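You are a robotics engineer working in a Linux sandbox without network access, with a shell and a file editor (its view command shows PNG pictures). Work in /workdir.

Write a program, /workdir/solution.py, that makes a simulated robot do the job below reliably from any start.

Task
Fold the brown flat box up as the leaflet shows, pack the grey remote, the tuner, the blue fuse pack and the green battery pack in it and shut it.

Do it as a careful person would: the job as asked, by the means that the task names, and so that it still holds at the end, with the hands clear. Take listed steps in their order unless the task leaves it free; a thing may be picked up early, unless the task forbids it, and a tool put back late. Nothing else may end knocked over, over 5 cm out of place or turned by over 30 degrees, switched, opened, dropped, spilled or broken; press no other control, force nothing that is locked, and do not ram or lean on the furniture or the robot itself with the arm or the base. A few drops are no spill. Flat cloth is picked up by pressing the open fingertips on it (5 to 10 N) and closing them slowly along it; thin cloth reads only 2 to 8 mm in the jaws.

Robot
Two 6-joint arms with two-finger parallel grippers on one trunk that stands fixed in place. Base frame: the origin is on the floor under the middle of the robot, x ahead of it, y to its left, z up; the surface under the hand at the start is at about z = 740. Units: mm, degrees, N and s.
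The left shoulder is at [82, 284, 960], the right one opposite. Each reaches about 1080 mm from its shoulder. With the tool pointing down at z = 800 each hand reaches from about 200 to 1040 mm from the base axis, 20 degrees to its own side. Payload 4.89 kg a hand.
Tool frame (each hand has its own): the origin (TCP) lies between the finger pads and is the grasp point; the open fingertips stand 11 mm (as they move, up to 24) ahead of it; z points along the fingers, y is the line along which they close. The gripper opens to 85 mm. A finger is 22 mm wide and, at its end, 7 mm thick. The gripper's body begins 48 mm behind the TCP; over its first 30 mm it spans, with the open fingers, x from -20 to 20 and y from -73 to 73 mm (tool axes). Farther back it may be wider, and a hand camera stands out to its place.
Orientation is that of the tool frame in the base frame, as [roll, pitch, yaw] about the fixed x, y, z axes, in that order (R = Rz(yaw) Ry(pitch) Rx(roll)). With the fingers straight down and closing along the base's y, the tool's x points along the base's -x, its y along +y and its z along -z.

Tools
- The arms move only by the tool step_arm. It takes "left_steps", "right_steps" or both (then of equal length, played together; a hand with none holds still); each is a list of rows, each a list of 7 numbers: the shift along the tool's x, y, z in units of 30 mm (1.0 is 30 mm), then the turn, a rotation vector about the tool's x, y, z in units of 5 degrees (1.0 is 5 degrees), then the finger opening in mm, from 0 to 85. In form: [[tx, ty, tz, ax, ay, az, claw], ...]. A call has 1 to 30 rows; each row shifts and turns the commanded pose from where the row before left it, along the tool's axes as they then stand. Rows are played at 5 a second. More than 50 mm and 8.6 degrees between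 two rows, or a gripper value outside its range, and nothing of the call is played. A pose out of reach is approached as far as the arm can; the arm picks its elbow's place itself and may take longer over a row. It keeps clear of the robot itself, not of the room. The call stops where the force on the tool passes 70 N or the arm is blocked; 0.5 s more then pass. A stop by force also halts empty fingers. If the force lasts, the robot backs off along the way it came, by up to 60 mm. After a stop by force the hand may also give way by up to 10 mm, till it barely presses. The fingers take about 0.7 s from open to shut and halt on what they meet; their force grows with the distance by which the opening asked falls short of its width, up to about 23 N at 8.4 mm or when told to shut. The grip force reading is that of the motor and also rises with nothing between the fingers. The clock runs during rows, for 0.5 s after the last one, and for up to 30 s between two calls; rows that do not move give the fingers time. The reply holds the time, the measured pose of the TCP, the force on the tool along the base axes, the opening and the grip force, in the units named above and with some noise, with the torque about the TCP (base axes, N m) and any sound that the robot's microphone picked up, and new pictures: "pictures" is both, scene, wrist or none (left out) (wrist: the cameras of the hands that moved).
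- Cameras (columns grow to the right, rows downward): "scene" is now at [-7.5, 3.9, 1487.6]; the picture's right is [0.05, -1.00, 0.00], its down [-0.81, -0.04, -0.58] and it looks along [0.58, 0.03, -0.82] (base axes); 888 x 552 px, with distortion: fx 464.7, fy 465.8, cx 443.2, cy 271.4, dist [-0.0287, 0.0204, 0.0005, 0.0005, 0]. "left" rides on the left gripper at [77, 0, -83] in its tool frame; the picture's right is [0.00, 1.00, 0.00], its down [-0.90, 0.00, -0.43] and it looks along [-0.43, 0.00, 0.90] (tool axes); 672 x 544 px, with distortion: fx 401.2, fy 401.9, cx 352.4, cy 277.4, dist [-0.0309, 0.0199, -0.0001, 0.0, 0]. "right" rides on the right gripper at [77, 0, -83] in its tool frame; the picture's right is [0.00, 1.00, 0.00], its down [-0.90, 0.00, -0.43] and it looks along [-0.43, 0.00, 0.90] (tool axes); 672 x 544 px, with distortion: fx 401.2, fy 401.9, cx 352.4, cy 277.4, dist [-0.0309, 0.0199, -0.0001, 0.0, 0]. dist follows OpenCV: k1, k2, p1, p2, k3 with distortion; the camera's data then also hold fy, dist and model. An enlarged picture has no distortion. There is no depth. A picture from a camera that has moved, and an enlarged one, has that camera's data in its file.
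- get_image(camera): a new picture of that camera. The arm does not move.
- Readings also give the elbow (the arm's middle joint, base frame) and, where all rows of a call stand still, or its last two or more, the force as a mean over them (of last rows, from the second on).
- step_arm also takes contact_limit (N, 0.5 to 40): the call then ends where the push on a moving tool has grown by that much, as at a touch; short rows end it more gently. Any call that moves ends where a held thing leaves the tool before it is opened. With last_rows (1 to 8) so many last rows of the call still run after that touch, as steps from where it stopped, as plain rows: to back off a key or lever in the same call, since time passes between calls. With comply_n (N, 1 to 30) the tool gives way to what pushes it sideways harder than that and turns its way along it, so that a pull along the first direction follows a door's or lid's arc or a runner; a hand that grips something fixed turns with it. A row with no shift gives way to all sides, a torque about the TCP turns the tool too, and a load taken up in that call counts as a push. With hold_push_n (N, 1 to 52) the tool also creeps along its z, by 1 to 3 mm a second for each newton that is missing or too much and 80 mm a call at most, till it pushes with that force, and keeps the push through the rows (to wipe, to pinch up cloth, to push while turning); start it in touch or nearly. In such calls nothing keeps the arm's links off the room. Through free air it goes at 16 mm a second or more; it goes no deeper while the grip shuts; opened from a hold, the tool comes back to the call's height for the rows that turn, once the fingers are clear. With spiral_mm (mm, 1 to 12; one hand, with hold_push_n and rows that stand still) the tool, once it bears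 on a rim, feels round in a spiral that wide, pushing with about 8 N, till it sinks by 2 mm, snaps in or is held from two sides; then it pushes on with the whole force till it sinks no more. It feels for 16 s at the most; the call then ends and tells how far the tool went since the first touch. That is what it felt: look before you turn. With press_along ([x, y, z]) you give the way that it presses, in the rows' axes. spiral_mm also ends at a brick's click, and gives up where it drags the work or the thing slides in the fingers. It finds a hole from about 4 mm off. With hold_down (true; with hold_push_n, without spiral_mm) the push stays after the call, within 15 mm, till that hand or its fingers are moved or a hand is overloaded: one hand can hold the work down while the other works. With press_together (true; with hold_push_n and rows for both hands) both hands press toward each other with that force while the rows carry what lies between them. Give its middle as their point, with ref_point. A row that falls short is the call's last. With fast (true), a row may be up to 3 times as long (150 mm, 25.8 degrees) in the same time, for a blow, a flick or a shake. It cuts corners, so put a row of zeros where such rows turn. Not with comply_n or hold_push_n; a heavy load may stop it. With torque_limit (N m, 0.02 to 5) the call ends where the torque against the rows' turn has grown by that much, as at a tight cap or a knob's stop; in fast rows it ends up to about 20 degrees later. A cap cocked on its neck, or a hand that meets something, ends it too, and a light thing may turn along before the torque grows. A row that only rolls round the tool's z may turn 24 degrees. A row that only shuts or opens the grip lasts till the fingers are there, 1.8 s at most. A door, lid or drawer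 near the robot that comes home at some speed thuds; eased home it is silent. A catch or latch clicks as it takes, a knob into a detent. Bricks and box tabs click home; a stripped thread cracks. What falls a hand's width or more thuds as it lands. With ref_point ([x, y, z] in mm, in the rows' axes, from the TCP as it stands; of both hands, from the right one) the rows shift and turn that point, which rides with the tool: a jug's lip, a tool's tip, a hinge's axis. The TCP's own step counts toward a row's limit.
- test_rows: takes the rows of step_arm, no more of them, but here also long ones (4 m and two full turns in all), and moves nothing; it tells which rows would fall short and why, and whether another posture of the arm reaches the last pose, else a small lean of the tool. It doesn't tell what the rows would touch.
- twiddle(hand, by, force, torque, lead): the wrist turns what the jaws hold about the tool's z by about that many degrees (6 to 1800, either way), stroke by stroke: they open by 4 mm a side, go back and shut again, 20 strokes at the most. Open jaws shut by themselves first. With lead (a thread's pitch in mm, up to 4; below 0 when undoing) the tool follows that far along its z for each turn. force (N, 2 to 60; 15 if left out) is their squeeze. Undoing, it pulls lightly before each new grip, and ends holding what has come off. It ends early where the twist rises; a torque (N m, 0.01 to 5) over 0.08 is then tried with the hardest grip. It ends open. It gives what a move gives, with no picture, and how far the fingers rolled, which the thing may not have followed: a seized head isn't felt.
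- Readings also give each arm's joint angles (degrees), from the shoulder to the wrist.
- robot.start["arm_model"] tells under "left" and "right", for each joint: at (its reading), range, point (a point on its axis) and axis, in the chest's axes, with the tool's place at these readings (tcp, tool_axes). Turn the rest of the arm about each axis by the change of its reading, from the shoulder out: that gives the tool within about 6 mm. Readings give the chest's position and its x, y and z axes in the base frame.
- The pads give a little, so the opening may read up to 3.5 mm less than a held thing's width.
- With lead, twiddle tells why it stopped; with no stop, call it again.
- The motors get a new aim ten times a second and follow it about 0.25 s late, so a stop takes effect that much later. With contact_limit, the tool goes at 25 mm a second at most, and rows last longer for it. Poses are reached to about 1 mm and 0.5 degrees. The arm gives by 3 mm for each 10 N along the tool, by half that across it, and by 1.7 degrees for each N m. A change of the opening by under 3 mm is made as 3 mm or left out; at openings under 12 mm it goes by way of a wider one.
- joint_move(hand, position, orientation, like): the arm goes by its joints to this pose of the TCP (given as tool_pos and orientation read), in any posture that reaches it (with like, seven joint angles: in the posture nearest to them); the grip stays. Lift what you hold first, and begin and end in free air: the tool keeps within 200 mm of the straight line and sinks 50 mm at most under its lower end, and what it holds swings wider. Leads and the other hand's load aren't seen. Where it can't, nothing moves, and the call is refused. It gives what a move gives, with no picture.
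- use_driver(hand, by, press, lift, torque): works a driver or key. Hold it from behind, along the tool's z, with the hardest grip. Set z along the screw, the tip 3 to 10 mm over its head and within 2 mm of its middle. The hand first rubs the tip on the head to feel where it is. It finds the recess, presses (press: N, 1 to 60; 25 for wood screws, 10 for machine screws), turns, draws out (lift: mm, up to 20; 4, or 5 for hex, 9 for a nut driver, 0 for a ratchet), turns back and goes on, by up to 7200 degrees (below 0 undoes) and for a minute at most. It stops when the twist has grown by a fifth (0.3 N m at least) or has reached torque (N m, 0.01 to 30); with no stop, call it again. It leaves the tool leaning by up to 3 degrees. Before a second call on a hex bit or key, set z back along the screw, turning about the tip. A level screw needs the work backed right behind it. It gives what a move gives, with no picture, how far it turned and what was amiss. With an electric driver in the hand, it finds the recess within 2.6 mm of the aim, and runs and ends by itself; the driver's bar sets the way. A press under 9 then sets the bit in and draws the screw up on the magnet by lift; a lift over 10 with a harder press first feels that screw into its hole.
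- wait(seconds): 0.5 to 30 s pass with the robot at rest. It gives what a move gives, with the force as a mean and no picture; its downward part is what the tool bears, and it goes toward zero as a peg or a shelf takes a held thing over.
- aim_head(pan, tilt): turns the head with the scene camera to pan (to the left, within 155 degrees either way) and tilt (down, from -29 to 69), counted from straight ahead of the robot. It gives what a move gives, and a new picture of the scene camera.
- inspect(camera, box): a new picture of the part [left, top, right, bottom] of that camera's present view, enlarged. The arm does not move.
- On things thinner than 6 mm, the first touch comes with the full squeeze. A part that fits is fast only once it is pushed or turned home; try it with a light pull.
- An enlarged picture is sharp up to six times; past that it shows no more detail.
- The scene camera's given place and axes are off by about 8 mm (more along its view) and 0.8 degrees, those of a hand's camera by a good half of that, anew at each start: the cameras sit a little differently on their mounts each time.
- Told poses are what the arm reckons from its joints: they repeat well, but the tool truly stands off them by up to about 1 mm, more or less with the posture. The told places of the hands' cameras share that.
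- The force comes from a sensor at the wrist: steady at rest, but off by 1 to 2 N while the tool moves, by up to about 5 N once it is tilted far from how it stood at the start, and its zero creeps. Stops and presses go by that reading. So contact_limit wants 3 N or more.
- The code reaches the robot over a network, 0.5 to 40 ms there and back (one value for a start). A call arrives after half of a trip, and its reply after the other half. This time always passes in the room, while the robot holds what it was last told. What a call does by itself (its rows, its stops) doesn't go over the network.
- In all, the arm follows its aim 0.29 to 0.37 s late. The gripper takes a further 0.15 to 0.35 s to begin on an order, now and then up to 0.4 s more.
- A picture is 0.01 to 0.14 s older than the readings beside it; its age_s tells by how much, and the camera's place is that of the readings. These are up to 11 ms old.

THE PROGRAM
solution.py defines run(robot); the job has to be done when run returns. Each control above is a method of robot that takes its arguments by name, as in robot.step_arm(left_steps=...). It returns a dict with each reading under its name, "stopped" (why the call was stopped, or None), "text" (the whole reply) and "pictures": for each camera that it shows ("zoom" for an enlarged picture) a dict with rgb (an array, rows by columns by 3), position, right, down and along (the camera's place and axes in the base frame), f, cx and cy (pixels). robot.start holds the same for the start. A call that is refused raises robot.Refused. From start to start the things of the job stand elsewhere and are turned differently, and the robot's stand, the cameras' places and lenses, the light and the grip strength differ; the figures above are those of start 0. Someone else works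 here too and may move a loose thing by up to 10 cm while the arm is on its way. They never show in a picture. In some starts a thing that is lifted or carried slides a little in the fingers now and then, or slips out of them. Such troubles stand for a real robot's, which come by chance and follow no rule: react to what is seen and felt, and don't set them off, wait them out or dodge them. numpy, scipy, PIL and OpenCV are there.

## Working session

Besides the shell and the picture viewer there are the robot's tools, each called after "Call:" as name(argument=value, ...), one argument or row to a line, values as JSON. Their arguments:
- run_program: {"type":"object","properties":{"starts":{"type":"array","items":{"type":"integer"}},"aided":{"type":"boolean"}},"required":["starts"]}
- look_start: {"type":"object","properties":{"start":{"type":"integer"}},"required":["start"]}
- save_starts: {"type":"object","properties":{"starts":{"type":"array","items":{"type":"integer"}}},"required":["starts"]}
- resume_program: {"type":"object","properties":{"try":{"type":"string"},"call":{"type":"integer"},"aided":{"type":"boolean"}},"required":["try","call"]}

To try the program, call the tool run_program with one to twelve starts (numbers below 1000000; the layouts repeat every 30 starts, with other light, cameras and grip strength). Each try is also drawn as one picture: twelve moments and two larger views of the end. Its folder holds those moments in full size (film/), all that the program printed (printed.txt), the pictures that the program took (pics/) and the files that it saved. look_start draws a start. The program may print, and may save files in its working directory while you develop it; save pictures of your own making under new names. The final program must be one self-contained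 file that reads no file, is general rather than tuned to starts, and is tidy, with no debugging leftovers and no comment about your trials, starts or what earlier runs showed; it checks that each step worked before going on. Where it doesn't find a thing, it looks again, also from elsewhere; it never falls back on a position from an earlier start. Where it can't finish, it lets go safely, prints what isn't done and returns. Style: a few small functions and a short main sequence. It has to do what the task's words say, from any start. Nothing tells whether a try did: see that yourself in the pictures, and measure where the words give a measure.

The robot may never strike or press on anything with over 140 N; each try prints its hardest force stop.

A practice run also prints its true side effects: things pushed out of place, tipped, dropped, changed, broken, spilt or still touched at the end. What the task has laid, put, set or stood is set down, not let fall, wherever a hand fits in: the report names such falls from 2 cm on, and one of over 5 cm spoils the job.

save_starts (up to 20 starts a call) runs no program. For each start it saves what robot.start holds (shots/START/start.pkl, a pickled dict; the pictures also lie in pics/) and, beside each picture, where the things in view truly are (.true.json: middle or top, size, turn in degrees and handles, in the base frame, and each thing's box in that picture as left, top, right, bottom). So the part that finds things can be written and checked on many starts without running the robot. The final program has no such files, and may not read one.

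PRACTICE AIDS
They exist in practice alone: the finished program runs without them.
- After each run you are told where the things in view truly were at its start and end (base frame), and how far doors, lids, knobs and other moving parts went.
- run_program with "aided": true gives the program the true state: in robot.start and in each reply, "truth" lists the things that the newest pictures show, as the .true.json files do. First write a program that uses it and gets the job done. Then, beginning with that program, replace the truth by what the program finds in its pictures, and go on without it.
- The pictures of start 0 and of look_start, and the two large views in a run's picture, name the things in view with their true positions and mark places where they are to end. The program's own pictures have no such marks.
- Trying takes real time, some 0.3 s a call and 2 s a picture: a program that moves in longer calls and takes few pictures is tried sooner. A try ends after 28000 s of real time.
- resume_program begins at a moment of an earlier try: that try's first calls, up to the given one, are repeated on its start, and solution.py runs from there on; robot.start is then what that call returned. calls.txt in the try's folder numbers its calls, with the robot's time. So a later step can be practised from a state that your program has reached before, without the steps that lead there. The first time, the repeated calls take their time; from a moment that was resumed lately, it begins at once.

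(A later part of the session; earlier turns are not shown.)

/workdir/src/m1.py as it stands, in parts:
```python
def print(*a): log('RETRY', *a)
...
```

```bash
cd /workdir; ls; cat src/h_shut.py; cat src/i_main.py
```

```text
__pycache__
b.sh
c.sh
dev
final_v2.py
geo.py
l.sh
l2.sh
lay.py
leaf.pkl
mk.sh
pics
runs
sheet.py
shots
solution.py
src
start0
t_col.py
t_far.py
t_find.py
t_in.py
t_items.py
t_leaf.py
t_leaf2.py
t_obj.py
t_reach.py
t_room.py
t_tab.py
top.py
util.py
z.sh
# ---------------------------------------------------------------- shutting

SHUT = {'back': 88, 'lid': 92, 'flap': 88, 'wing': 90, 'back ear': 89.5}
AROUND = [(prism(across((115, -100), (115, 50)), 75), False)]
OPEN_LID = [(prism(across((50, 240), (50, 290)), 15), False)]


def lid_point(box, back, lid, along, posture):
    """Waypoint on the lid's outer face, `along` from its crease, for these angles of the two creases."""
    (s1, c1), (s2, c2) = sincos(back), sincos(back + lid)
    normal = vec(0, s2, -c2)
    return box.against(vec(0, 86.5 + 48 * c1 + along * c2, 1.5 + 48 * s1 + along * s2) + normal * 1.5, normal, posture)


def flap_point(box, ajar, bend, lean):
    """Waypoint with a corner of the fingertips on the flap's outer face."""
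    (s1, c1), (s2, c2) = sincos(ajar), sincos(bend - ajar)
    spot = box.tip((0, 86.5 - 163 * c1 - 20 * c2 - 1.5 * s2, 49.5 + 163 * s1 - 20 * s2 + 1.5 * c2), from_front(lean))
    return shifted(spot, spot[1][:, 0] * 11)


def raise_lid(job):
    """One hand lifts the lid by a wing until the other can get behind it."""
    job.approach((-97, 222, 90), from_front(12), (0, 400, 130), from_lid(45))
    arms, box, out = job.arms, job.box, job.box.way(0, 1, 0)
    pinch = box.at(-97, 228, 33), box.tool(*from_front(12)), 40
    arms.grip(job.front, 40, settle=2)
    arms.move(job.front, shifted(pinch, UP * 60), pinch, step=15, settle=1)
    arms.grip(job.front, 0)
    if not arms.holds(job.front) or arms.swing(job.front, box.at(0, 86.5, 1.5), np.cross(out, UP), 48, turning=True):
        raise Failed('the wing is not between the fingers')
    angles(arms, 'lifted')
    behind = lid_point(box, 48, 0, 105, from_lid(55))
    arms.move(job.lid, shifted(behind, out * 60 - UP * 10), shifted(behind, out * 15 - UP * 5), behind, settle=1)
    arms.grip(job.front, 40)
    arms.nudge(job.front, -arms.aims[job.front][1][:, 2] * 50)
    job.locate(box_shape(job.firm, {**job.loose, 'back': 46, 'lid': 3}))


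def lower_lid(job):
    """Stands the back wall up and brings the lid down till the flap hangs over the front wall."""
    arms, box = job.arms, job.box
    wall = box.tip((0, -90, 50), from_front(29))
    arms.move(job.front, shifted(wall, UP * 60), shifted(wall, UP * 8))
    arms.move(job.front, shifted(wall, -UP * 4), step=4, settle=1)
    arms.press(job.front, UP * 25)
    arms.move(job.lid, *[lid_point(box, back, 0, 105, from_lid(lean))
                         for back, lean in ((55, 50), (62, 45), (69, 40), (76, 36), (83, 34), (90, 34))], step=15)
    angles(arms, 'up')
    if arms.move(job.lid, *[lid_point(box, 90, lid, 105, from_lid(34)) for lid in range(10, 66, 5)], contact_limit=8):
        raise Failed('the lid is caught')
    angles(arms, 'ajar', box.at(0, -20, 50))


def tuck_flap(job):
    """Bends the flap in behind the front wall and presses the lid home, with the other hand behind the box as a stop."""
    arms, box, out = job.arms, job.box, job.box.way(0, 1, 0)
    here = arms.pose(job.front)[0], *arms.aims[job.front][1:]
    arms.move(job.front, *[shifted(here, -out * y + UP * z) for y, z in ((12, 5), (45, 10), (50, 70))],
              flap_point(box, 32, 40, 22), flap_point(box, 25, 54, 22), step=15, settle=1)
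    here, stop = arms.aims[job.lid], box.tip((0, 88, 36), from_lid(34))
    stop = shifted(stop, stop[1][:, 0] * 11)
    arms.move(job.lid, shifted(here, out * 12 + UP * 15), shifted(stop, out * 30 + UP * (here[0][2] + 15 - stop[0][2])),
              *[shifted(stop, out * y) for y in (15, 3, 0)], settle=1)
    angles(arms, 'stop')
    path = [flap_point(box, *pose) for pose in ((24, 64, 20), (23, 75, 17), (22, 86, 14), (21, 97, 12), (20, 108, 12))]
    arms.move(job.front, *path, step=5, settle=1)
    for _ in range(3):
        short = (path[-1][0] - arms.pose(job.front)[0] + arms.pose(job.lid)[0] - stop[0]) @ out
        if short > 1:
            arms.nudge(job.front, out * short, settle=1)
    angles(arms, 'bent', box.at(0, -40, 80))
    extra = arms.aims[job.front][0] - path[-1][0]
    arms.move(job.front, *[shifted(flap_point(box, ajar, 98 + ajar / 2, 12), extra) for ajar in (17, 14, 12, 9.5)], step=3, settle=1)
    here = arms.aims[job.front]
    arms.move(job.front, shifted(here, -out * 8), shifted(here, -out * 20 + UP * 2), step=4, settle=3)
    angles(arms, 'let go', box.at(0, -40, 80))
    path = [lid_point(box, 90, lid, 140, from_front(12)) for lid in (74, 80, 84, 88, 90.5)]
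    arms.move(job.front, shifted(here, -out * 20 + UP * 45), *path[:2])
    arms.move(job.front, *path[2:], step=4, settle=2)
    angles(arms, 'down')
    arms.move_both({job.lid: [shifted(stop, out * 10), shifted(stop, out * 120 + UP * 60)],
                    job.front: [shifted(path[-1], UP * 15), shifted(path[-1], UP * 70 - out * 140)]})


def clear_view(job):
    job.arms.park()
    return job.arms.close_view(job.box, 60)


def shut(job):
    """Shuts the lid, and checks that no more card shows round the box than before (the leaflet has brown in it)."""
    view = clear_view(job)
    job.locate()
    if 'lid' not in job.loose or job.card_seen([view], OPEN_LID, [], 0) > 0.8:
        job.loose = {key: angle for key, angle in job.loose.items() if key not in ('back', 'lid')}
        job.view_while_open = view
        raise_lid(job)
    else:
        job.approach((0, -130, 130), from_front(29), (0, 260, 130), from_lid(45))
    job.loose.update({'back': 45, 'lid': 30})
    lower_lid(job)
    tuck_flap(job)
    view, closed = clear_view(job), box_shape({**job.firm, **SHUT}, {})
    found = job.locate(closed)
    before, after = (job.card_seen([picture], AROUND, closed, 6) for picture in (job.view_while_open, view))
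    if not found or after > before + 0.03:
        raise Failed('the lid has not stayed shut')

# ---------------------------------------------------------------- the job

STEPS = [
    ('fold the far side up', fold_side, 1),
    ('fold the near side up', fold_side, -1),
    ('turn the back ears in', fold_back_ears),
    ('turn the front ears in', fold_front_ears),
    ('raise the front wall', raise_front),
    ('roll and lock the front wall', fold_front),
    ('square the back ears', square_back_ears),
    ('crease the back wall', crease_back),
    ('fold the far wing', fold_wing, 1),
    ('fold the near wing', fold_wing, -1),
    ('fold the flap', fold_flap),
    *[(f'pack the {name}', pack, name) for name in ITEMS],
    ('shut the box', shut),
]


def attempt(job, step, *arguments):
    """Does a step, beginning it afresh where its check fails."""
    for _ in range(2):
        try:
            return step(job, *arguments)
        except Failed as trouble:
            print(f'Trying again: {trouble}.')
            job.arms.let_go()
    return step(job, *arguments)


def run(robot):
    arms, to_do = Arms(robot), list(STEPS)
    try:
        job = Job(arms, *calibrate(arms))
        while to_do:
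            attempt(job, *to_do[0][1:])
            to_do.pop(0)
        print('The box is folded, packed and shut.')
    except Exception as trouble:
        print(f'Stopped: {trouble}. Not done: {", ".join(step[0] for step in to_do)}.')
        with suppress(Failed, robot.Refused):
            arms.let_go()
```

```bash
cd /workdir; cat src/e_find.py; cat src/b_model.py
```

```text
# ---------------------------------------------------------------- finding the box

def fit_box(view, shape, centre, radius, yaws):
    score, box = search(view, view.card, shape, centre, radius, yaws, 4)
    return (*refine(view, view.card, shape, box, (12, 5, 2.5)), score)


def find_blank(arms):
    """Looks for the flat blank anywhere in reach."""
    arms.park()
    for camera in arms.cameras:
        box, _, score = fit_box(arms.view(camera), FLAT, WORKPLACE, 400, range(0, 360, 3))
        if score > 0.5:
            return box
    raise Failed('the flat box is not to be seen')


def look_down(arms, box, x=-20, camera_sides=((0, -1, 0), (0, 1, 0))):
    """Pictures of the whole box from both hands."""
    arms.move_both({hand: [(box.at(x, y, 230), box.tool(-UP, side), 85)]
                    for hand, y, side in zip((box.front_hand, box.lid_hand), (-90, 240), camera_sides)}, step=45, settle=2)
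    return [arms.view(hand) for hand in HANDS]


def adjust_cameras(arms, views, box):
    """Fits the blank's place and all camera errors to the blank's outline in several pictures."""
    places = [fit_box(view, FLAT, box.origin, 60, box.place[2] + np.arange(-4, 5, 2))[0] for view in views]
    spread = np.concatenate([np.repeat((0.014, 8), 3), *[np.repeat((0.008, 4), 3)] * 2])

    def misfits(values):
        for camera, error in zip(arms.cameras.values(), (values[3:] * spread).reshape(3, 6)):
            camera.error = error
        return np.concatenate([*[misfit(view, Frame(*values[:3]), mark) for view, mark in zip(views, marks)], values[3:] * 2])
    values = np.append(places[-1].place, np.zeros(18))
    for reach, tolerance in ((6, 10), (4, 1), (2.5, 0.5)):
        marks = [edge_marks(view, view.card, place, FLAT, reach) for view, place in zip(views, places)]
        values = least_squares(misfits, values, loss='soft_l1', f_scale=tolerance).x
        misfits(values)
        places = [Frame(*values[:3])] * len(views)
    shares = [np.sum(np.abs(misfit(view, places[0], mark)) < 1.5) / len(outline(view, places[0], FLAT)[0])
              for view, mark in zip(views, marks)]
    return places[0], shares


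def table_top(view, box):
    """Outline of the table top round the flat blank."""
    half, cell = 800, 2
    grid, square = table_grid(box.origin, half, cell), np.ones((7, 7))
    bare = np.uint8(view.sample(unlike_table(view), grid) < 0.5)
    labels = cv2.connectedComponents(cv2.erode(bare | grown(silhouette(view, box, FLAT, box.origin, half, cell), 4), square))[1]
    return ConvexHull(grid[(cv2.erode(bare, square) > 0) & (labels == labels[half // cell, half // cell]), :2])


def calibrate(arms):
    """Measures the flat blank with all cameras and so learns how they sit on their mounts."""
    for _ in range(3):
        box = find_blank(arms)
        wide, close = arms.view('scene'), arms.close_view(box, 130)
        views = [close, *look_down(arms, box, -70, [(-1, 0, 0)] * 2), *look_down(arms, box)]
        box, shares = adjust_cameras(arms, views, box)
        note('shares', vec(shares) * 100)
        if min(shares) > 0.15:
            for view in views[:3]:
                view.camera.table = view.table
            return box, table_top(wide, box)
    raise Failed('the flat box could not be measured')


class Job:
    """The arms, where the box and the table top are, the angles of the creases and what is packed."""

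    def __init__(self, arms, box, top):
        self.arms, self.box, self.top = arms, box, top
        self.front, self.lid = box.front_hand, box.lid_hand
        self.firm, self.loose, self.packed, self.view_while_open = {}, {}, [], None

    def shape(self):
        return box_shape(self.firm, self.loose)

    def locate(self, shape=None):
        """Finds the box anew. Tells whether the picture shows it."""
        view, shape = self.arms.close_view(self.box, 60), shape or self.shape()
        near = refine(view, view.card, shape, self.box, (8, 4, 2.5))
        wide = fit_box(view, shape, self.box.origin, 120, self.box.place[2] + np.arange(-45, 46, 3))
        box, share = wide[:2] if wide[1] > near[1] + 0.03 else near
        seen(self, box, near, wide)
        if share > 0.2:
            self.box = box
        return share > 0.2

    def approach(self, front_point, front_posture, lid_point, lid_posture):
        """Brings the hands over their work and looks again, since the box may have been moved meanwhile."""
        for _ in range(4):
            before = self.box
            self.arms.move_both({self.front: [before.tip(front_point, front_posture)],
                                 self.lid: [before.tip(lid_point, lid_posture)]}, step=45, settle=1)
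            if not self.locate():
                self.arms.park()
                self.locate()
            elif np.abs(self.box.place - before.place).max() < 10:
                return self.arms.tare()
        raise Failed('the box is not to be seen')

    def card_seen(self, views, outer, inner, margin):
        """Share of card on the table that the shape `outer` would hide and `inner` would not."""
        area = self.box.origin, 400, 2
        grid, card = table_grid(*area), [0]
        for view in views:
            between = silhouette(view, self.box, outer, *area) > grown(silhouette(view, self.box, inner, *area), margin // 2)
            card += list(view.sample(view.card, grid)[between][within(self.top, grid[between])])
        note('card', np.isfinite(card).sum(), np.sum(vec(card) > 0.8) / np.isfinite(card).sum())
        return np.sum(vec(card) > 0.8) / np.isfinite(card).sum()

    def confirm(self, angles):
        """Books the new angles of creases, if the table now shows where their panels were."""
        views, loose = look_down(self.arms, self.box), {**self.loose, **angles}
        for key in angles:
            unfolded = box_shape(self.firm, {**loose, key: 0})
            if self.card_seen(views, unfolded, box_shape(self.firm, loose), 6) > 0.6:
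                raise Failed('a panel has not stayed up')
        self.loose = loose


# ---------------------------------------------------------------- shapes

def across(*half):
    """Outline that is symmetric in X, from its half."""
    return [*half, *[(-x, y) for x, y in half[::-1]]]


# name: (parent, point of the crease, direction away from the crease, outline on the flat blank)
MIDDLE_PANELS = {
    'base': (None, (0, 0), (0, 1), across((101.5, -86.5), (101.5, 86.5))),
    'front': ('base', (0, -86.5), (0, -1), across((101.5, -86.5), (101.5, -134.6))),
    'wall top': ('front', (0, -134.6), (0, -1), across((97.5, -134.6), (97.5, -141.5))),
    'inner wall': ('wall top', (0, -141.5), (0, -1), across((97, -141.5), (95, -186))),
    'back': ('base', (0, 86.5), (0, 1), across((101.5, 86.5), (101.5, 134.6))),
    'lid': ('back', (0, 134.6), (0, 1), across((97, 134.6), (97, 297.6))),
    'flap': ('lid', (0, 297.6), (0, 1), across((91.5, 297.6), (80, 336.8))),
}
PAIRED_PANELS = {
    'side': ('base', (101.5, 0), (1, 0), [(101.5, -83.2), (149.6, -83.2), (149.6, 83.2), (101.5, 83.2)]),
    'front ear': ('side', (0, -83.2), (0, -1),
                  [(102.7, -83.2), (148.2, -83.2), (148.2, -122), (139, -141.6), (102.7, -141.6)]),
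    'back ear': ('side', (0, 83.2), (0, 1),
                 [(102.7, 83.2), (148.2, 83.2), (148.2, 115.5), (138, 137.2), (102.7, 137.2)]),
    'wing': ('lid', (97, 0), (1, 0),
             [(97, 139.5), (108, 142.5), (117, 150.5), (126, 162), (137.5, 183), (137.5, 276), (97, 292)]),
}


def prism(outline, height):
    return vec([[(x, y, z) for x, y in outline] for z in (0, height)])


def box_shape(firm, loose):
    """Panels of the box as (prism, firm) pairs, from the angles of firm and of roughly known creases.

    A crease goes by its panel's name, or by (name, sign of X) for one of a pair.
    """
    angles, shape = {**firm, **loose}, []
    for sign in (1, -1):
        frames = {None: (np.eye(3), np.zeros(3), True)}
        for name, (parent, crease, out, outline) in {**MIDDLE_PANELS, **PAIRED_PANELS}.items():
            key = (name, sign) if (name, sign) in angles else name
            fold, crease = turn(np.cross((*out, 0), UP), angles.get(key, 0)), vec(*crease, 1.5)
            axes, shift, known = frames[parent]
            frames[name] = axes, shift, known = axes @ fold, shift + axes @ (crease - fold @ crease), known and key not in loose
            if sign > 0 or name in PAIRED_PANELS:
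                shape.append(((prism(outline, 3) @ axes.T + shift) * (sign, 1, 1), known))
    return shape


FLAT = box_shape({}, {})
```

```bash
cd /workdir; ls runs | tail -15; ls runs/056_start795; ls runs/056_start795/pics | tail -20; sed -n '420,470p' runs/056_start795/calls.txt | cut -c1-220; cat src/d_arms.py
```

```text
053_start353
054_start101
055_start101
056_start601
056_start633
056_start664
056_start696
056_start730
056_start763
056_start795
056_start826
056_start859
056_start894
056_start926
056_start957
calls.txt
film
film.png
pics
printed.txt
solution.py
459_zoom.json
459_zoom.png
461_left.json
461_left.png
468_zoom.json
468_zoom.png
474_left.json
474_left.png
477_zoom.json
477_zoom.png
478_zoom.json
478_zoom.png
480_zoom.json
480_zoom.png
488_zoom.json
488_zoom.png
511_zoom.json
511_zoom.png
512_zoom.json
512_zoom.png
420 676.1 s step_arm
421 677.5 s step_arm
422 678.9 s step_arm
423 680.5 s step_arm
424 680.5 s get_image
425 682.0 s step_arm
426 685.5 s step_arm
427 685.5 s inspect
428 685.6 s inspect
429 690.0 s step_arm
430 690.0 s inspect
431 692.0 s step_arm
432 694.0 s step_arm
433 695.6 s step_arm
434 698.6 s step_arm
435 701.0 s step_arm
436 702.4 s step_arm
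437 703.4 s step_arm
438 703.4 s inspect
439 706.4 s step_arm
440 707.8 s step_arm
441 709.0 s step_arm
442 710.0 s step_arm
443 711.0 s step_arm
444 714.0 s step_arm
445 719.7 s step_arm
446 723.9 s step_arm
447 726.9 s step_arm
448 729.5 s step_arm
449 730.5 s step_arm
450 731.5 s step_arm
451 732.5 s step_arm
452 735.5 s step_arm
453 737.9 s step_arm
454 739.5 s step_arm
455 742.1 s step_arm
456 744.1 s step_arm
457 745.5 s step_arm
458 749.1 s step_arm
459 749.1 s inspect
460 749.1 s inspect
# ---------------------------------------------------------------- moving

STIFFNESS = vec(4.5, 4.5, 2.9)   # N for each mm that an aim lies inside what the hand touches
UPRIGHT = (0, 0, -1), (-1, 0, 0)


def from_front(lean):
    """Posture (fingers' direction, camera's side) of a hand that reaches in from the front end."""
    s, c = sincos(lean)
    return (0, s, -c), (0, -1, 0)


def from_lid(lean):
    s, c = sincos(lean)
    return (0, -s, -c), (0, 1, 0)


def shifted(waypoint, shift):
    return waypoint[0] + shift, *waypoint[1:]


def fingers_ahead(opening):
    """How far the fingertips stand ahead of the TCP at this opening."""
    return TIP - 0.906 * (56.94 - np.sqrt(57.15 ** 2 - (opening / 2 - 4.9) ** 2))


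def plan_rows(aims, paths, step):
    """Rows that take the hands through their waypoints together, and the aims that each row reaches."""
    aims, plan = dict(aims), []
    for i in range(max(map(len, paths.values()))):
        goals = {hand: path[min(i, len(path) - 1)] for hand, path in paths.items()}
        shifts = {hand: goal[0] - aims[hand][0] for hand, goal in goals.items()}
        turns = {hand: Rotation.from_matrix(aims[hand][1].T @ goal[1]).as_rotvec() for hand, goal in goals.items()}
        count = int(max(max(np.linalg.norm(shifts[h]) / step, np.degrees(np.linalg.norm(turns[h])) / 8) for h in paths) + 0.999) or 1
        for _ in range(count):
            rows = {}
            for hand, goal in goals.items():
                (place, axes, _), shift, twist = aims[hand], shifts[hand] / count, turns[hand] / count
                rows[hand + '_steps'] = [*map(float, (*(shift @ axes / 30), *(np.degrees(twist) / 5), goal[2]))]
                aims[hand] = place + shift, axes @ Rotation.from_rotvec(twist).as_matrix(), goal[2]
            plan.append((rows, dict(aims)))
    return plan


class Arms:
    """The robot, with each hand's aim (place, axes, opening) and its cameras."""

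    def __init__(self, robot):
        self.robot, self.reading, self.clicks = robot, robot.start, 0
        self.aims = {hand: (*self.pose(hand), min(85, self.gap(hand))) for hand in HANDS}
        self.zero = {hand: np.zeros(3) for hand in HANDS}
        self.cameras = {name: Camera() for name in ('scene', *HANDS)}
        self.scene = View(robot.start['pictures']['scene'], self.cameras['scene'])

    def pose(self, hand):
        angles = self.reading[hand + '_orientation']
        return vec(self.reading[hand + '_tool_pos']), Rotation.from_euler('xyz', angles, degrees=True).as_matrix()

    def gap(self, hand):
        return self.reading[hand + '_finger_gap']

    def holds(self, hand):
        return self.gap(hand) > self.aims[hand][2] + 1.5

    def force(self, hand):
        return vec(self.reading[hand + '_force']) - self.zero[hand]

    def tare(self):
        self.zero = {hand: vec(self.reading[hand + '_force']) for hand in HANDS}

    def take(self, reading):
        self.reading = reading
        self.clicks += reading['text'].count('click')

    def wait(self, seconds):
        self.take(self.robot.wait(seconds=seconds))

    def move_both(self, paths, step=30, settle=0, leeway=25, **options):
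        """Plays the paths, which may fall short by `leeway`. Returns why they were stopped, or None."""
        paths = {hand: [*path, *path[-1:] * settle] for hand, path in paths.items()}
        plan = plan_rows(self.aims, paths, step)
        for first in range(0, len(plan), 30):
            part = plan[first:first + 30]
            self.take(self.robot.step_arm(**{key: [rows[key] for rows, _ in part] for key in part[0][0]}, **options))
            wanted, stopped = part[-1][1], self.reading['stopped']
            short = [hand for hand in HANDS if f'{hand} hand out of reach' in self.reading['text']]
            self.aims = {hand: (*self.pose(hand), aim[2]) if stopped or hand in short else aim for hand, aim in wanted.items()}
            if stopped and (options or 'left the tool' in stopped):
                return stopped
            if stopped or any(np.linalg.norm(self.aims[hand][0] - wanted[hand][0]) > leeway for hand in short):
                raise Failed(stopped or 'a pose is out of reach')
        return None

    def move(self, hand, *path, **options):
        return self.move_both({hand: path}, **options)

    def nudge(self, hand, shift, **options):
        return self.move(hand, shifted(self.aims[hand], shift), **options)

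    def grip(self, hand, opening, settle=1):
        return self.move(hand, (*self.aims[hand][:2], opening), settle=settle)

    def insist(self, hand, waypoint):
        """Moves a hand whose fingers slide on the card; that stops calls and unloads the other hand."""
        paths = {**{other: [aim] for other, aim in self.aims.items()}, hand: [waypoint]}
        for _ in range(4):
            if not self.move_both(paths, step=6):
                return

    def swing(self, hand, centre, axis, degrees, turning=False):
        """Carries the hand round an axis through `centre`."""
        place, axes, opening = self.aims[hand]
        turns = [turn(axis, part) for part in np.linspace(0, degrees, int(abs(degrees) / 4.5) + 2)[1:]]
        return self.move(hand, *[(centre + t @ (place - centre), t @ axes if turning else axes, opening) for t in turns], settle=1)

    def press(self, hand, force):
        """Shifts the aim of a hand that is in touch until it feels `force`."""
        for _ in range(4):
            missing = force - self.force(hand)
            if np.abs(missing).max() < 3:
                return
            self.nudge(hand, -missing / STIFFNESS, step=6, settle=1)

    def push(self, hand, way, newtons, step=3.0):
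        """Creeps along `way` until the hand pushes that hard. Tells whether it does."""
        for _ in range(8):
            missing = newtons + self.force(hand) @ way
            if abs(missing) < max(1.2, newtons * 0.1):
                break
            self.nudge(hand, way * np.clip(missing / 2.8, -step, step), settle=1)
        return -self.force(hand) @ way > newtons / 2

    def rise(self, *hands, height=140):
        """Takes the load off the hands and lifts their TCPs straight up to `height` above the table."""
        paths = {}
        for hand in hands:
            here = self.pose(hand)[0], *self.aims[hand][1:]
            paths[hand] = [shifted(here, UP * 6), shifted(here, UP * max(8, TABLE + height - here[0][2]))]
        self.move_both(paths, leeway=height)

    def park(self):
        self.rise(*HANDS, height=200)
        self.move_both({hand: [(vec(580, side * 340, TABLE + 330), tool_axes(*UPRIGHT), 0)] for hand, side in zip(HANDS, (1, -1))}, step=45)

    def let_go(self):
        """Sets down and releases what a hand still holds, and takes both hands away."""
        for hand in HANDS:
            if self.holds(hand):
                self.nudge(hand, -UP * 70, contact_limit=4)
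                self.grip(hand, min(85, self.gap(hand) + 15))
        self.park()

    def view(self, camera):
        return View(self.robot.get_image(camera=camera)['pictures'][camera], self.cameras[camera])

    def close_view(self, box, margin):
        """Enlarged picture of the scene camera round the box."""
        corners = self.scene.pixels(box.at(prism(across((150 + margin, -190 - margin), (150 + margin, 340 + margin)), 60))).reshape(-1, 2)
        crop = np.clip([corners.min(0), corners.max(0)], 0, self.scene.card.shape[::-1]).astype(int)
        return View(self.robot.inspect(camera='scene', box=crop.ravel().tolist())['pictures']['zoom'], self.cameras['scene'])
```

```bash
cd /workdir; cat src/f_fold.py; cat src/z_dev.py src/m1.py; cat b.sh mk.sh
```

```text
# ---------------------------------------------------------------- folding

def hold(job, hand, y, posture, newtons=48):
    """Presses the card on the table, and makes sure that it lies where it was seen."""
    before, spot = job.box, job.box.tip((0, y, 3), posture)
    job.arms.move(hand, shifted(spot, UP * 8))
    job.arms.move(hand, shifted(spot, -UP * 7), step=4, settle=1)
    job.arms.press(hand, UP * newtons)
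    if job.locate() and np.abs(job.box.place - before.place).max() > 10:
        raise Failed('the box has been moved')


def pry_up(job, hand, holder, crease, out, width, posture):
    """Lifts a flat panel: the fingertips push its edge toward the crease and carry it up by friction."""
    arms, box, way = job.arms, job.box, job.box.way(out)
    probe = box.tip(crease + UP * 3, posture)
    for newtons in (21, 25, 29):
        arms.move(hand, shifted(probe, UP * 75), shifted(probe, UP * 5))
        arms.press(holder, UP * 50 - way * newtons / 2)
        arms.move(hand, shifted(probe, -UP * 3), step=4, settle=1)
        level = arms.pose(hand)[0][2] - 3
        edge = box.against(crease + out * width, out, posture)
        edge[0][2] = level + 1.2
        arms.move(hand, shifted(probe, UP * 7), *[shifted(edge, way * 6 + UP * z) for z in (9, 4, 2)], settle=1)
        edge[0][2] += arms.aims[hand][0][2] - arms.pose(hand)[0][2]
        arms.move(hand, *[shifted(edge, way * d) for d in (6, 3, 0)], settle=1)
        arms.push(hand, -way, 3.5, step=2)
        arms.nudge(hand, UP * (level - 1.5 - arms.pose(hand)[0][2]), settle=1)
        arms.push(hand, -way, newtons)
        give = (arms.pose(hand)[0] - arms.aims[hand][0]) @ way
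        note('edge', level - TABLE - TIP, box.local(arms.pose(hand)[0]) - box.local(edge[0]), arms.force(hand), give)
        pivot = shifted(arms.aims[hand], way * (give - width) + UP * 1.5)
        arms.move(hand, *[shifted(pivot, (way * c + UP * s) * (width - give))
                          for s, c in map(sincos, (*range(0, 30, 3), *range(30, 61, 5)))])
        lifted = arms.force(hand) @ way > 3
        note('lifted', arms.force(hand))
        arms.move(hand, *[shifted(pivot, (way * part + UP * 0.87) * (width + 8)) for part in (0.5, 1.07)])
        if lifted:
            return
    raise Failed('a panel did not come up')


def fold_over(job, hand, crease, out, width, posture, top, seconds):
    """Bends a lifted panel to `top` degrees and keeps it there, so that it springs back to about square."""
    def at(degrees):
        s, c = sincos(degrees)
        return job.box.against(crease + (out * c + UP * s) * (width - 10) + (out * s + UP * (1 - c)) * 1.5, out, posture)
    job.arms.move(hand, job.box.against(crease + out * (width + 4) + UP * 8, out, posture),
                  *map(at, (*range(20, top, 6), top)), settle=2)
    job.arms.wait(seconds)
    note('top', job.arms.force(hand))
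    job.arms.move(hand, *map(at, range(top - 10, int(top * 0.4), -10)))
    job.arms.rise(hand, height=120)


def fold_side(job, sign):
    if not job.loose:
        make_room(job)
    job.approach((0, -10, 70), from_front(24), (sign * 100, 70, 100), UPRIGHT)
    hold(job, job.front, -10, from_front(24))
    panel = vec(sign * 101.5, 55, 0), vec(sign, 0, 0), 48, UPRIGHT
    pry_up(job, job.lid, job.front, *panel)
    fold_over(job, job.lid, *panel, 158, 10)
    job.arms.move(job.lid, job.box.tip((0, 115, 100), UPRIGHT))
    job.arms.rise(job.front, height=90)
    job.confirm({('side', sign): 85})


def fold_ears(job, hand, end, first, top, seconds):
    """Sweeps the two ears at one end from `first` to `top` degrees."""
    def at(sign, degrees):
        (s, c), radius, z = sincos(degrees), np.interp(degrees, (10, 100), (43, 32)), np.interp(degrees, (10, 100), (7, 20))
        normal = vec(sign * c, end * s, 0)
        return job.box.against(vec(sign * (101.5 - radius * s), end * (83.2 + radius * c), z) + normal * 1.5, normal, UPRIGHT)
    for sign in (1, -1):
        job.arms.move(hand, shifted(at(sign, first), UP * 70), *[at(sign, a) for a in (*range(first, top, 10), top)])
        job.arms.wait(seconds)
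        back = [at(sign, a) for a in range(top - 12, 45, -15)]
        job.arms.move(hand, *back, shifted(back[-1], UP * 65))


def fold_back_ears(job):
    job.approach((0, -40, 70), from_front(24), (60, 125, 100), UPRIGHT)
    hold(job, job.front, -40, from_front(24))
    fold_ears(job, job.lid, 1, -55, 150, 0.5)
    job.arms.rise(*HANDS, height=120)
    job.confirm({('back ear', sign): 77 for sign in (1, -1)})


def fold_front_ears(job):
    job.approach((60, -125, 100), UPRIGHT, (0, 40, 90), from_lid(24))
    hold(job, job.lid, 40, from_lid(24))
    fold_ears(job, job.front, -1, -55, 150, 0.5)
    job.arms.rise(*HANDS, height=120)
    job.confirm({('front ear', sign): 77 for sign in (1, -1)})


def raise_front(job):
    job.approach((0, -138, 90), from_front(0), (0, 40, 90), from_lid(24))
    hold(job, job.lid, 40, from_lid(24))
    out = vec(0, -1, 0)
    pry_up(job, job.front, job.lid, vec(0, -138, 0), out, 48, from_front(0))
    curl = [(106, 4), (97, 4), (91, 16), (83, 31), (72, 45), (55, 61), (37, 68), *[76 * vec(sincos(a)[::-1]) for a in range(72, 133, 10)]]
    path = [job.box.against(vec(0, -86.5 - u, z), out, from_front(0)) for u, z in ((106, 30), *curl, (-30, 90), (0, 120))]
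    job.arms.move(job.front, *path[:2])
    job.arms.move(job.front, *path[2:-2], step=6)
    note('front up', job.arms.force(job.front))
    job.arms.move(job.front, *path[-2:])
    job.arms.rise(job.lid, height=110)
    job.confirm({'front': 48, 'inner wall': 35})


def inner_wall_point(*folds):
    """Y from the front crease and height of the spot where a finger bears on the inner wall."""
    s, c = sincos(np.cumsum(folds))
    return vec(-c @ (48, 7, 29) - 1.5 * s[2], 1.5 + s @ (48, 7, 29) - 1.5 * c[2])


def straddle(box, folds, lean, opening):
    """Waypoint of open fingers across the front wall, the inner one bearing on the inner wall."""
    (y, z), (s, c) = inner_wall_point(*folds), sincos(lean)
    axes = box.tool((0, s, -c), (-1, 0, 0))
    inset = opening / 2 + (7 if sum(folds) + lean < 180 else 0)
    return box.at(-55, y - 86.5 - inset * c, z - inset * s) - axes[:, 2] * fingers_ahead(opening), axes, opening


def roll_front(job):
    """Rolls the front wall over the ears and pinches its two layers together."""
    job.approach((-55, -165, 110), ((0, 0.5, -0.87), (-1, 0, 0)), (0, 40, 90), from_lid(24))
    hold(job, job.lid, 40, from_lid(24))
    arms, box, opening = job.arms, job.box, 47
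    path = [straddle(box, folds, 30, opening) for folds in
            ((35, 0, 30), (48, 1, 35), (56, 3, 44), (65, 6, 52), (77, 9, 60), (90, 12, 68), (90, 14, 80))]
    arms.move(job.front, shifted(path[0], UP * 50), *path, step=10)
    for top, inner, lean, narrower in ((14, 92, 26, 38), (14, 106, 21, 34), (14, 121, 15, 28), (25, 125, 9, 23),
                                       (40, 125, 4, 18), (55, 125, 0, 12)):
        place, axes, _ = straddle(box, (90, top, inner), lean, narrower)
        arms.insist(job.front, (place, axes, opening))
        arms.insist(job.front, (place, axes, narrower))
        opening = narrower
    angles(arms, 'rolled')
    if not 7 < arms.gap(job.front) < 24:
        raise Failed('the front wall is not between the fingers')


def lock_front(job):
    """Presses on the wall's top while the pinch brings its tabs over the slots, then lets them click in."""
    arms, box, clicks = job.arms, job.box, job.arms.clicks
    top = box.tip((62, -81, 56), ((-0.15, -0.5, -1), (0, 1, 0)))
    arms.rise(job.lid, height=100)
    arms.move(job.lid, shifted(top, UP * 25), shifted(top, UP * 4))
    pinch = arms.aims[job.front]
    for depth in range(4, 21, 4):
        arms.move_both({job.lid: [shifted(top, -UP * depth)], job.front: [shifted(pinch, -UP * depth / 2)]}, step=3, settle=1)
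    angles(arms, 'pressed')
    for _ in range(3):
        arms.press(job.lid, box.way(0, 8, 40))
        angles(arms, 'hard')
        arms.press(job.lid, box.way(0, 3, 10))
        arms.grip(job.front, 0, settle=2)
        angles(arms, 'pinched')
        arms.press(job.lid, box.way(0, 8, 42))
        angles(arms, 'hard')
        arms.grip(job.front, 70, settle=3)
        angles(arms, 'opened')
        if arms.clicks >= clicks + 2:
            break
        arms.grip(job.front, 18)
    arms.rise(job.lid)
    arms.grip(job.front, 70)
    arms.rise(job.front)
    if arms.clicks < clicks + 2:
        raise Failed('the tabs did not click home')
    job.firm.update({'side': 89.3, 'front ear': 89.5, 'front': 89.4, 'wall top': 89, 'inner wall': 90})
    job.loose = {'back ear': 77}


def fold_front(job):
    roll_front(job)
    lock_front(job)


def square_back_ears(job):
    job.approach((0, -25, 110), from_front(24), (60, 135, 110), UPRIGHT)
    hold(job, job.front, -25, from_front(24), 25)
    fold_ears(job, job.lid, 1, 50, 172, 2.5)
    job.arms.rise(*HANDS, height=130)
    job.loose['back ear'] = 92


def crease_back(job):
    """Folds the back crease by swinging the tray up on it, with the back wall held on the table."""
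    job.approach((0, -115, 110), from_front(0), (0, 122, 110), from_lid(32))
    hold(job, job.lid, 122, from_lid(32), 40)
    arms, out = job.arms, job.box.way(0, -1, 0)
    arms.press(job.lid, UP * 40 - out * 6)
    pivot, touch = (job.box.against(vec(0, y, z), (0, -1, 0), from_front(0)) for y, z in ((86.5, 1.5), (-88, 14)))
    arms.move(job.front, shifted(touch, out * 8 + UP * 70), shifted(touch, out * 8), touch, settle=1)
    stops, axis, carried = (0, 30, 60, 88, 60, 30, -1), np.cross(out, UP), []
    for now, then in zip(stops, stops[1:]):
        carried.append(arms.push(job.front, -turn(axis, now) @ out, 11))
        arms.swing(job.front, pivot[0], axis, then - now)
        angles(arms, f'swing {then}')
    arms.nudge(job.front, out * 15)
    arms.rise(*HANDS)
    if not all(carried[:4]):
        raise Failed('the tray did not swing up')


def fold_wing(job, sign):
    job.approach((0, 180, 100), from_front(24), (sign * 60, 260, 110), UPRIGHT)
    hold(job, job.front, 180, from_front(24))
    panel = vec(sign * 97, 250, 0), vec(sign, 0, 0), 40.5, UPRIGHT
    pry_up(job, job.lid, job.front, *panel)
    fold_over(job, job.lid, *panel, 168, 2)
    job.arms.move(job.lid, job.box.tip((0, 300, 100), UPRIGHT))
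    job.arms.rise(job.front, height=120)
    job.confirm({('wing', sign): 93})


def fold_flap(job):
    job.approach((0, 180, 100), from_front(24), (0, 298, 100), from_lid(0))
    hold(job, job.front, 180, from_front(24))
    panel = vec(0, 297.6, 0), vec(0, 1, 0), 39.2, from_lid(0)
    pry_up(job, job.lid, job.front, *panel)
    fold_over(job, job.lid, *panel, 98, 0.5)
    job.arms.rise(job.front)
    job.confirm({'flap': 48})


# ================================================================ dev
import json, time, builtins, pickle, base64, traceback
np.set_printoptions(precision=1, suppress=True, linewidth=200)
_log = open('log.txt', 'w')
def log(*a): builtins.print(*a, file=_log, flush=True)
def note(*a): log('  ', *[round(float(x), 2) if isinstance(x, (float, np.floating)) else x for x in a])
class Spy:
    def __init__(s, robot, calls=0):
        s.r = robot; s.start = robot.start; s.Refused = robot.Refused; s.calls = calls; s.truth = {}; s.time = robot.start.get('time', 0); s.see(robot.start)
    def see(s, r):
        s.time = r.get('time', s.time)
        for t in r.get('truth') or []: s.truth[t['name'].replace('brown flat box ', '')] = dict(t, time=s.time, call=s.calls)
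        if r.get('stopped'): log('   STOP', s.calls, s.time, r['stopped'][:80])
        for l in r.get('text', '').split('\n'):
            if 'heard' in l or 'short' in l: log('   TEXT', s.time, l[:150])
        return r
    def __getattr__(s, k):
        def f(**kw):
            s.calls += 1
            return s.see(getattr(s.r, k)(**kw))
        return f
def true_place(spy):
    b = spy.truth.get('brown flat box')
    return vec(*b['centre'][:2], b['yaw']) if b else np.zeros(3)
def dplace(a, b): return (a - b + 180) % 360 - 180
def folds(spy):
    sh = lambda k: ''.join(w[0].upper() if w in ('left', 'right') else w[:2] for w in k.split())
    return ' '.join(f"{sh(k)}={t['now']:.0f}" for k, t in sorted(spy.truth.items()) if abs(t.get('now', 0)) > .9 and t['call'] == spy.calls)
def seen(job, box, near, wide):
    spy = job.arms.robot
    log('   seen', f'#{spy.calls}', box.place, 'err', dplace(box.place, true_place(spy)) if spy.truth else '', 'share', round(near[1], 2), round(wide[1], 2), 'score', round(wide[2], 2), folds(spy))
VERBOSE = False
def angles(arms, tag='', zoom=None, half=170):
    spy = arms.robot
    if VERBOSE:
        if zoom is None: spy.get_image(camera='scene')
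        else:
            v = arms.scene; u, w = v.pixels(zoom); h = 465 * half / np.linalg.norm(zoom - v.pose()[1])
            spy.inspect(camera='scene', box=[int(max(0, u - h)), int(max(0, w - h * .62)), int(min(888, u + h)), int(min(552, w + h * .62))])
    b = spy.truth.get('brown flat box', {})
    log('  ', tag, f'#{spy.calls}', 'R', arms.force('right'), 'L', arms.force('left'), f"gaps {arms.gap('right')} {arms.gap('left')}", folds(spy), b.get('centre'), b.get('yaw'), b.get('tilt'))
def checkpoint(job, index):
    a = job.arms; cam = {k: v for k, v in a.scene.picture.items() if k != 'rgb'}
    state = dict(index=index, calls=a.robot.calls, place=job.box.place, firm=job.firm, loose=job.loose, aims=a.aims, zero=a.zero, cams={k: (c.error, c.table) for k, c in a.cameras.items()}, top=job.top.points[job.top.vertices], cam=cam, extra=getattr(job, 'packed', None))
    with open('states.txt', 'a') as f: f.write(f"{index} {a.robot.calls} {base64.b64encode(pickle.dumps(state)).decode()}\n")
def restore(robot, text):
    st = pickle.loads(base64.b64decode(text)); spy = Spy(robot, st['calls'])
    pics = dict(robot.start.get('pictures') or {}); pics['scene'] = dict(st['cam'], rgb=np.zeros((552, 888, 3), np.uint8)); spy.start = dict(robot.start, pictures=pics)
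    if 'left_tool_pos' not in spy.start: spy.start = dict(spy.wait(seconds=.5), pictures=pics)
    arms = Arms(spy); arms.aims, arms.zero = st['aims'], st['zero']
    for k, c in arms.cameras.items(): c.error, c.table = st['cams'][k]
    job = Job(arms, Frame(*st['place']), ConvexHull(st['top'])); job.firm, job.loose = st['firm'], st['loose']
    if st['extra'] is not None: job.packed = st['extra']
    return job, st['index']
def spotted(job, name, place, score, share):
    t = job.arms.robot.truth.get(name); e = ''
    if t:
        yaw = t['yaw'] + (90 if t['size'][1] > t['size'][0] else 0)
        e = place.local(vec(t['centre'])), round((place.place[2] - yaw + 90) % 180 - 90, 1), t['call'], t.get('tilt')
    log('   spot', f'#{job.arms.robot.calls}', name, place.place, 'score', round(score, 2), round(share, 2), e)
def print(*a): log('RETRY', *a)
def run(robot):
    try:
        if STATE: job, first = restore(robot, STATE)
        else:
            arms = Arms(Spy(robot)); job = Job(arms, *calibrate(arms)); first = 0
            log('box', job.box.place, 'true', true_place(arms.robot))
        for i, (_, step, *args) in list(enumerate(STEPS))[first:LAST]:
            checkpoint(job, i); log(i, step.__name__, *args, f'#{job.arms.robot.calls} t={job.arms.robot.time}')
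            attempt(job, step, *args)
        checkpoint(job, i + 1); job.arms.wait(5); angles(job.arms, 'end', job.box.origin, 250); log('done', job.arms.robot.time)
    except Failed as e: log('FAILED', e); job.arms.let_go(); angles(job.arms, 'end', job.box.origin, 250)
    except Exception: log(traceback.format_exc())
#!/bin/bash
# b.sh LAST [rundir index]
cd /workdir; cat src/[a-i]_*.py src/z_dev.py src/m1.py > solution.py
echo "LAST = ${1:-None}" >> solution.py
if [ -n "$2" ]; then l=$(grep "^$3 " runs/$2/states.txt | tail -1); echo "STATE = '$(echo $l | cut -d' ' -f3)'" >> solution.py; echo resume $2 call $(echo $l | cut -d' ' -f2); else echo "STATE = None" >> solution.py; fi
python3 -m py_compile solution.py
#!/bin/bash
# final build: no dev calls
cd /workdir; python3 - <<'P'
import glob,re
s=''.join(open(f).read().rstrip('\n')+'\n\n\n' for f in sorted(glob.glob('src/[a-i]_*.py')))
s=re.sub(r'(?m)^\s*(note\(|angles\(arms|seen\(self|spotted\(job).*\n','',s)
s=re.sub(r'\n{4,}','\n\n\n',s).rstrip('\n')+'\n'
open('solution.py','w').write(s)
P
python3 -m py_compile solution.py; python3 -m pyflakes solution.py 2>/dev/null; wc -l solution.py
```

```bash
cd /workdir; python3 - <<'P'
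from PIL import Image
d='runs/056_start795/pics/'
ims=[Image.open(d+f) for f in ('477_zoom.png','480_zoom.png','488_zoom.png','511_zoom.png')]
print([i.size for i in ims])
W=800
o=Image.new('RGB',(2*W,1200))
for k,i in enumerate(ims):
    i=i.copy(); i.thumbnail((W,600)); o.paste(i,((k%2)*W,(k//2)*600))
o.save('dev/f795.png')
P
ls runs/056_start795/film; cat runs/056_start795/printed.txt
```

```text
[(888, 549), (888, 549), (888, 549), (888, 549)]
00_0s.png
01_27s.png
02_60s.png
03_84s.png
04_125s.png
05_182s.png
06_254s.png
07_353s.png
08_486s.png
09_571s.png
10_671s.png
11_749s.png
The box is folded, packed and shut.
```

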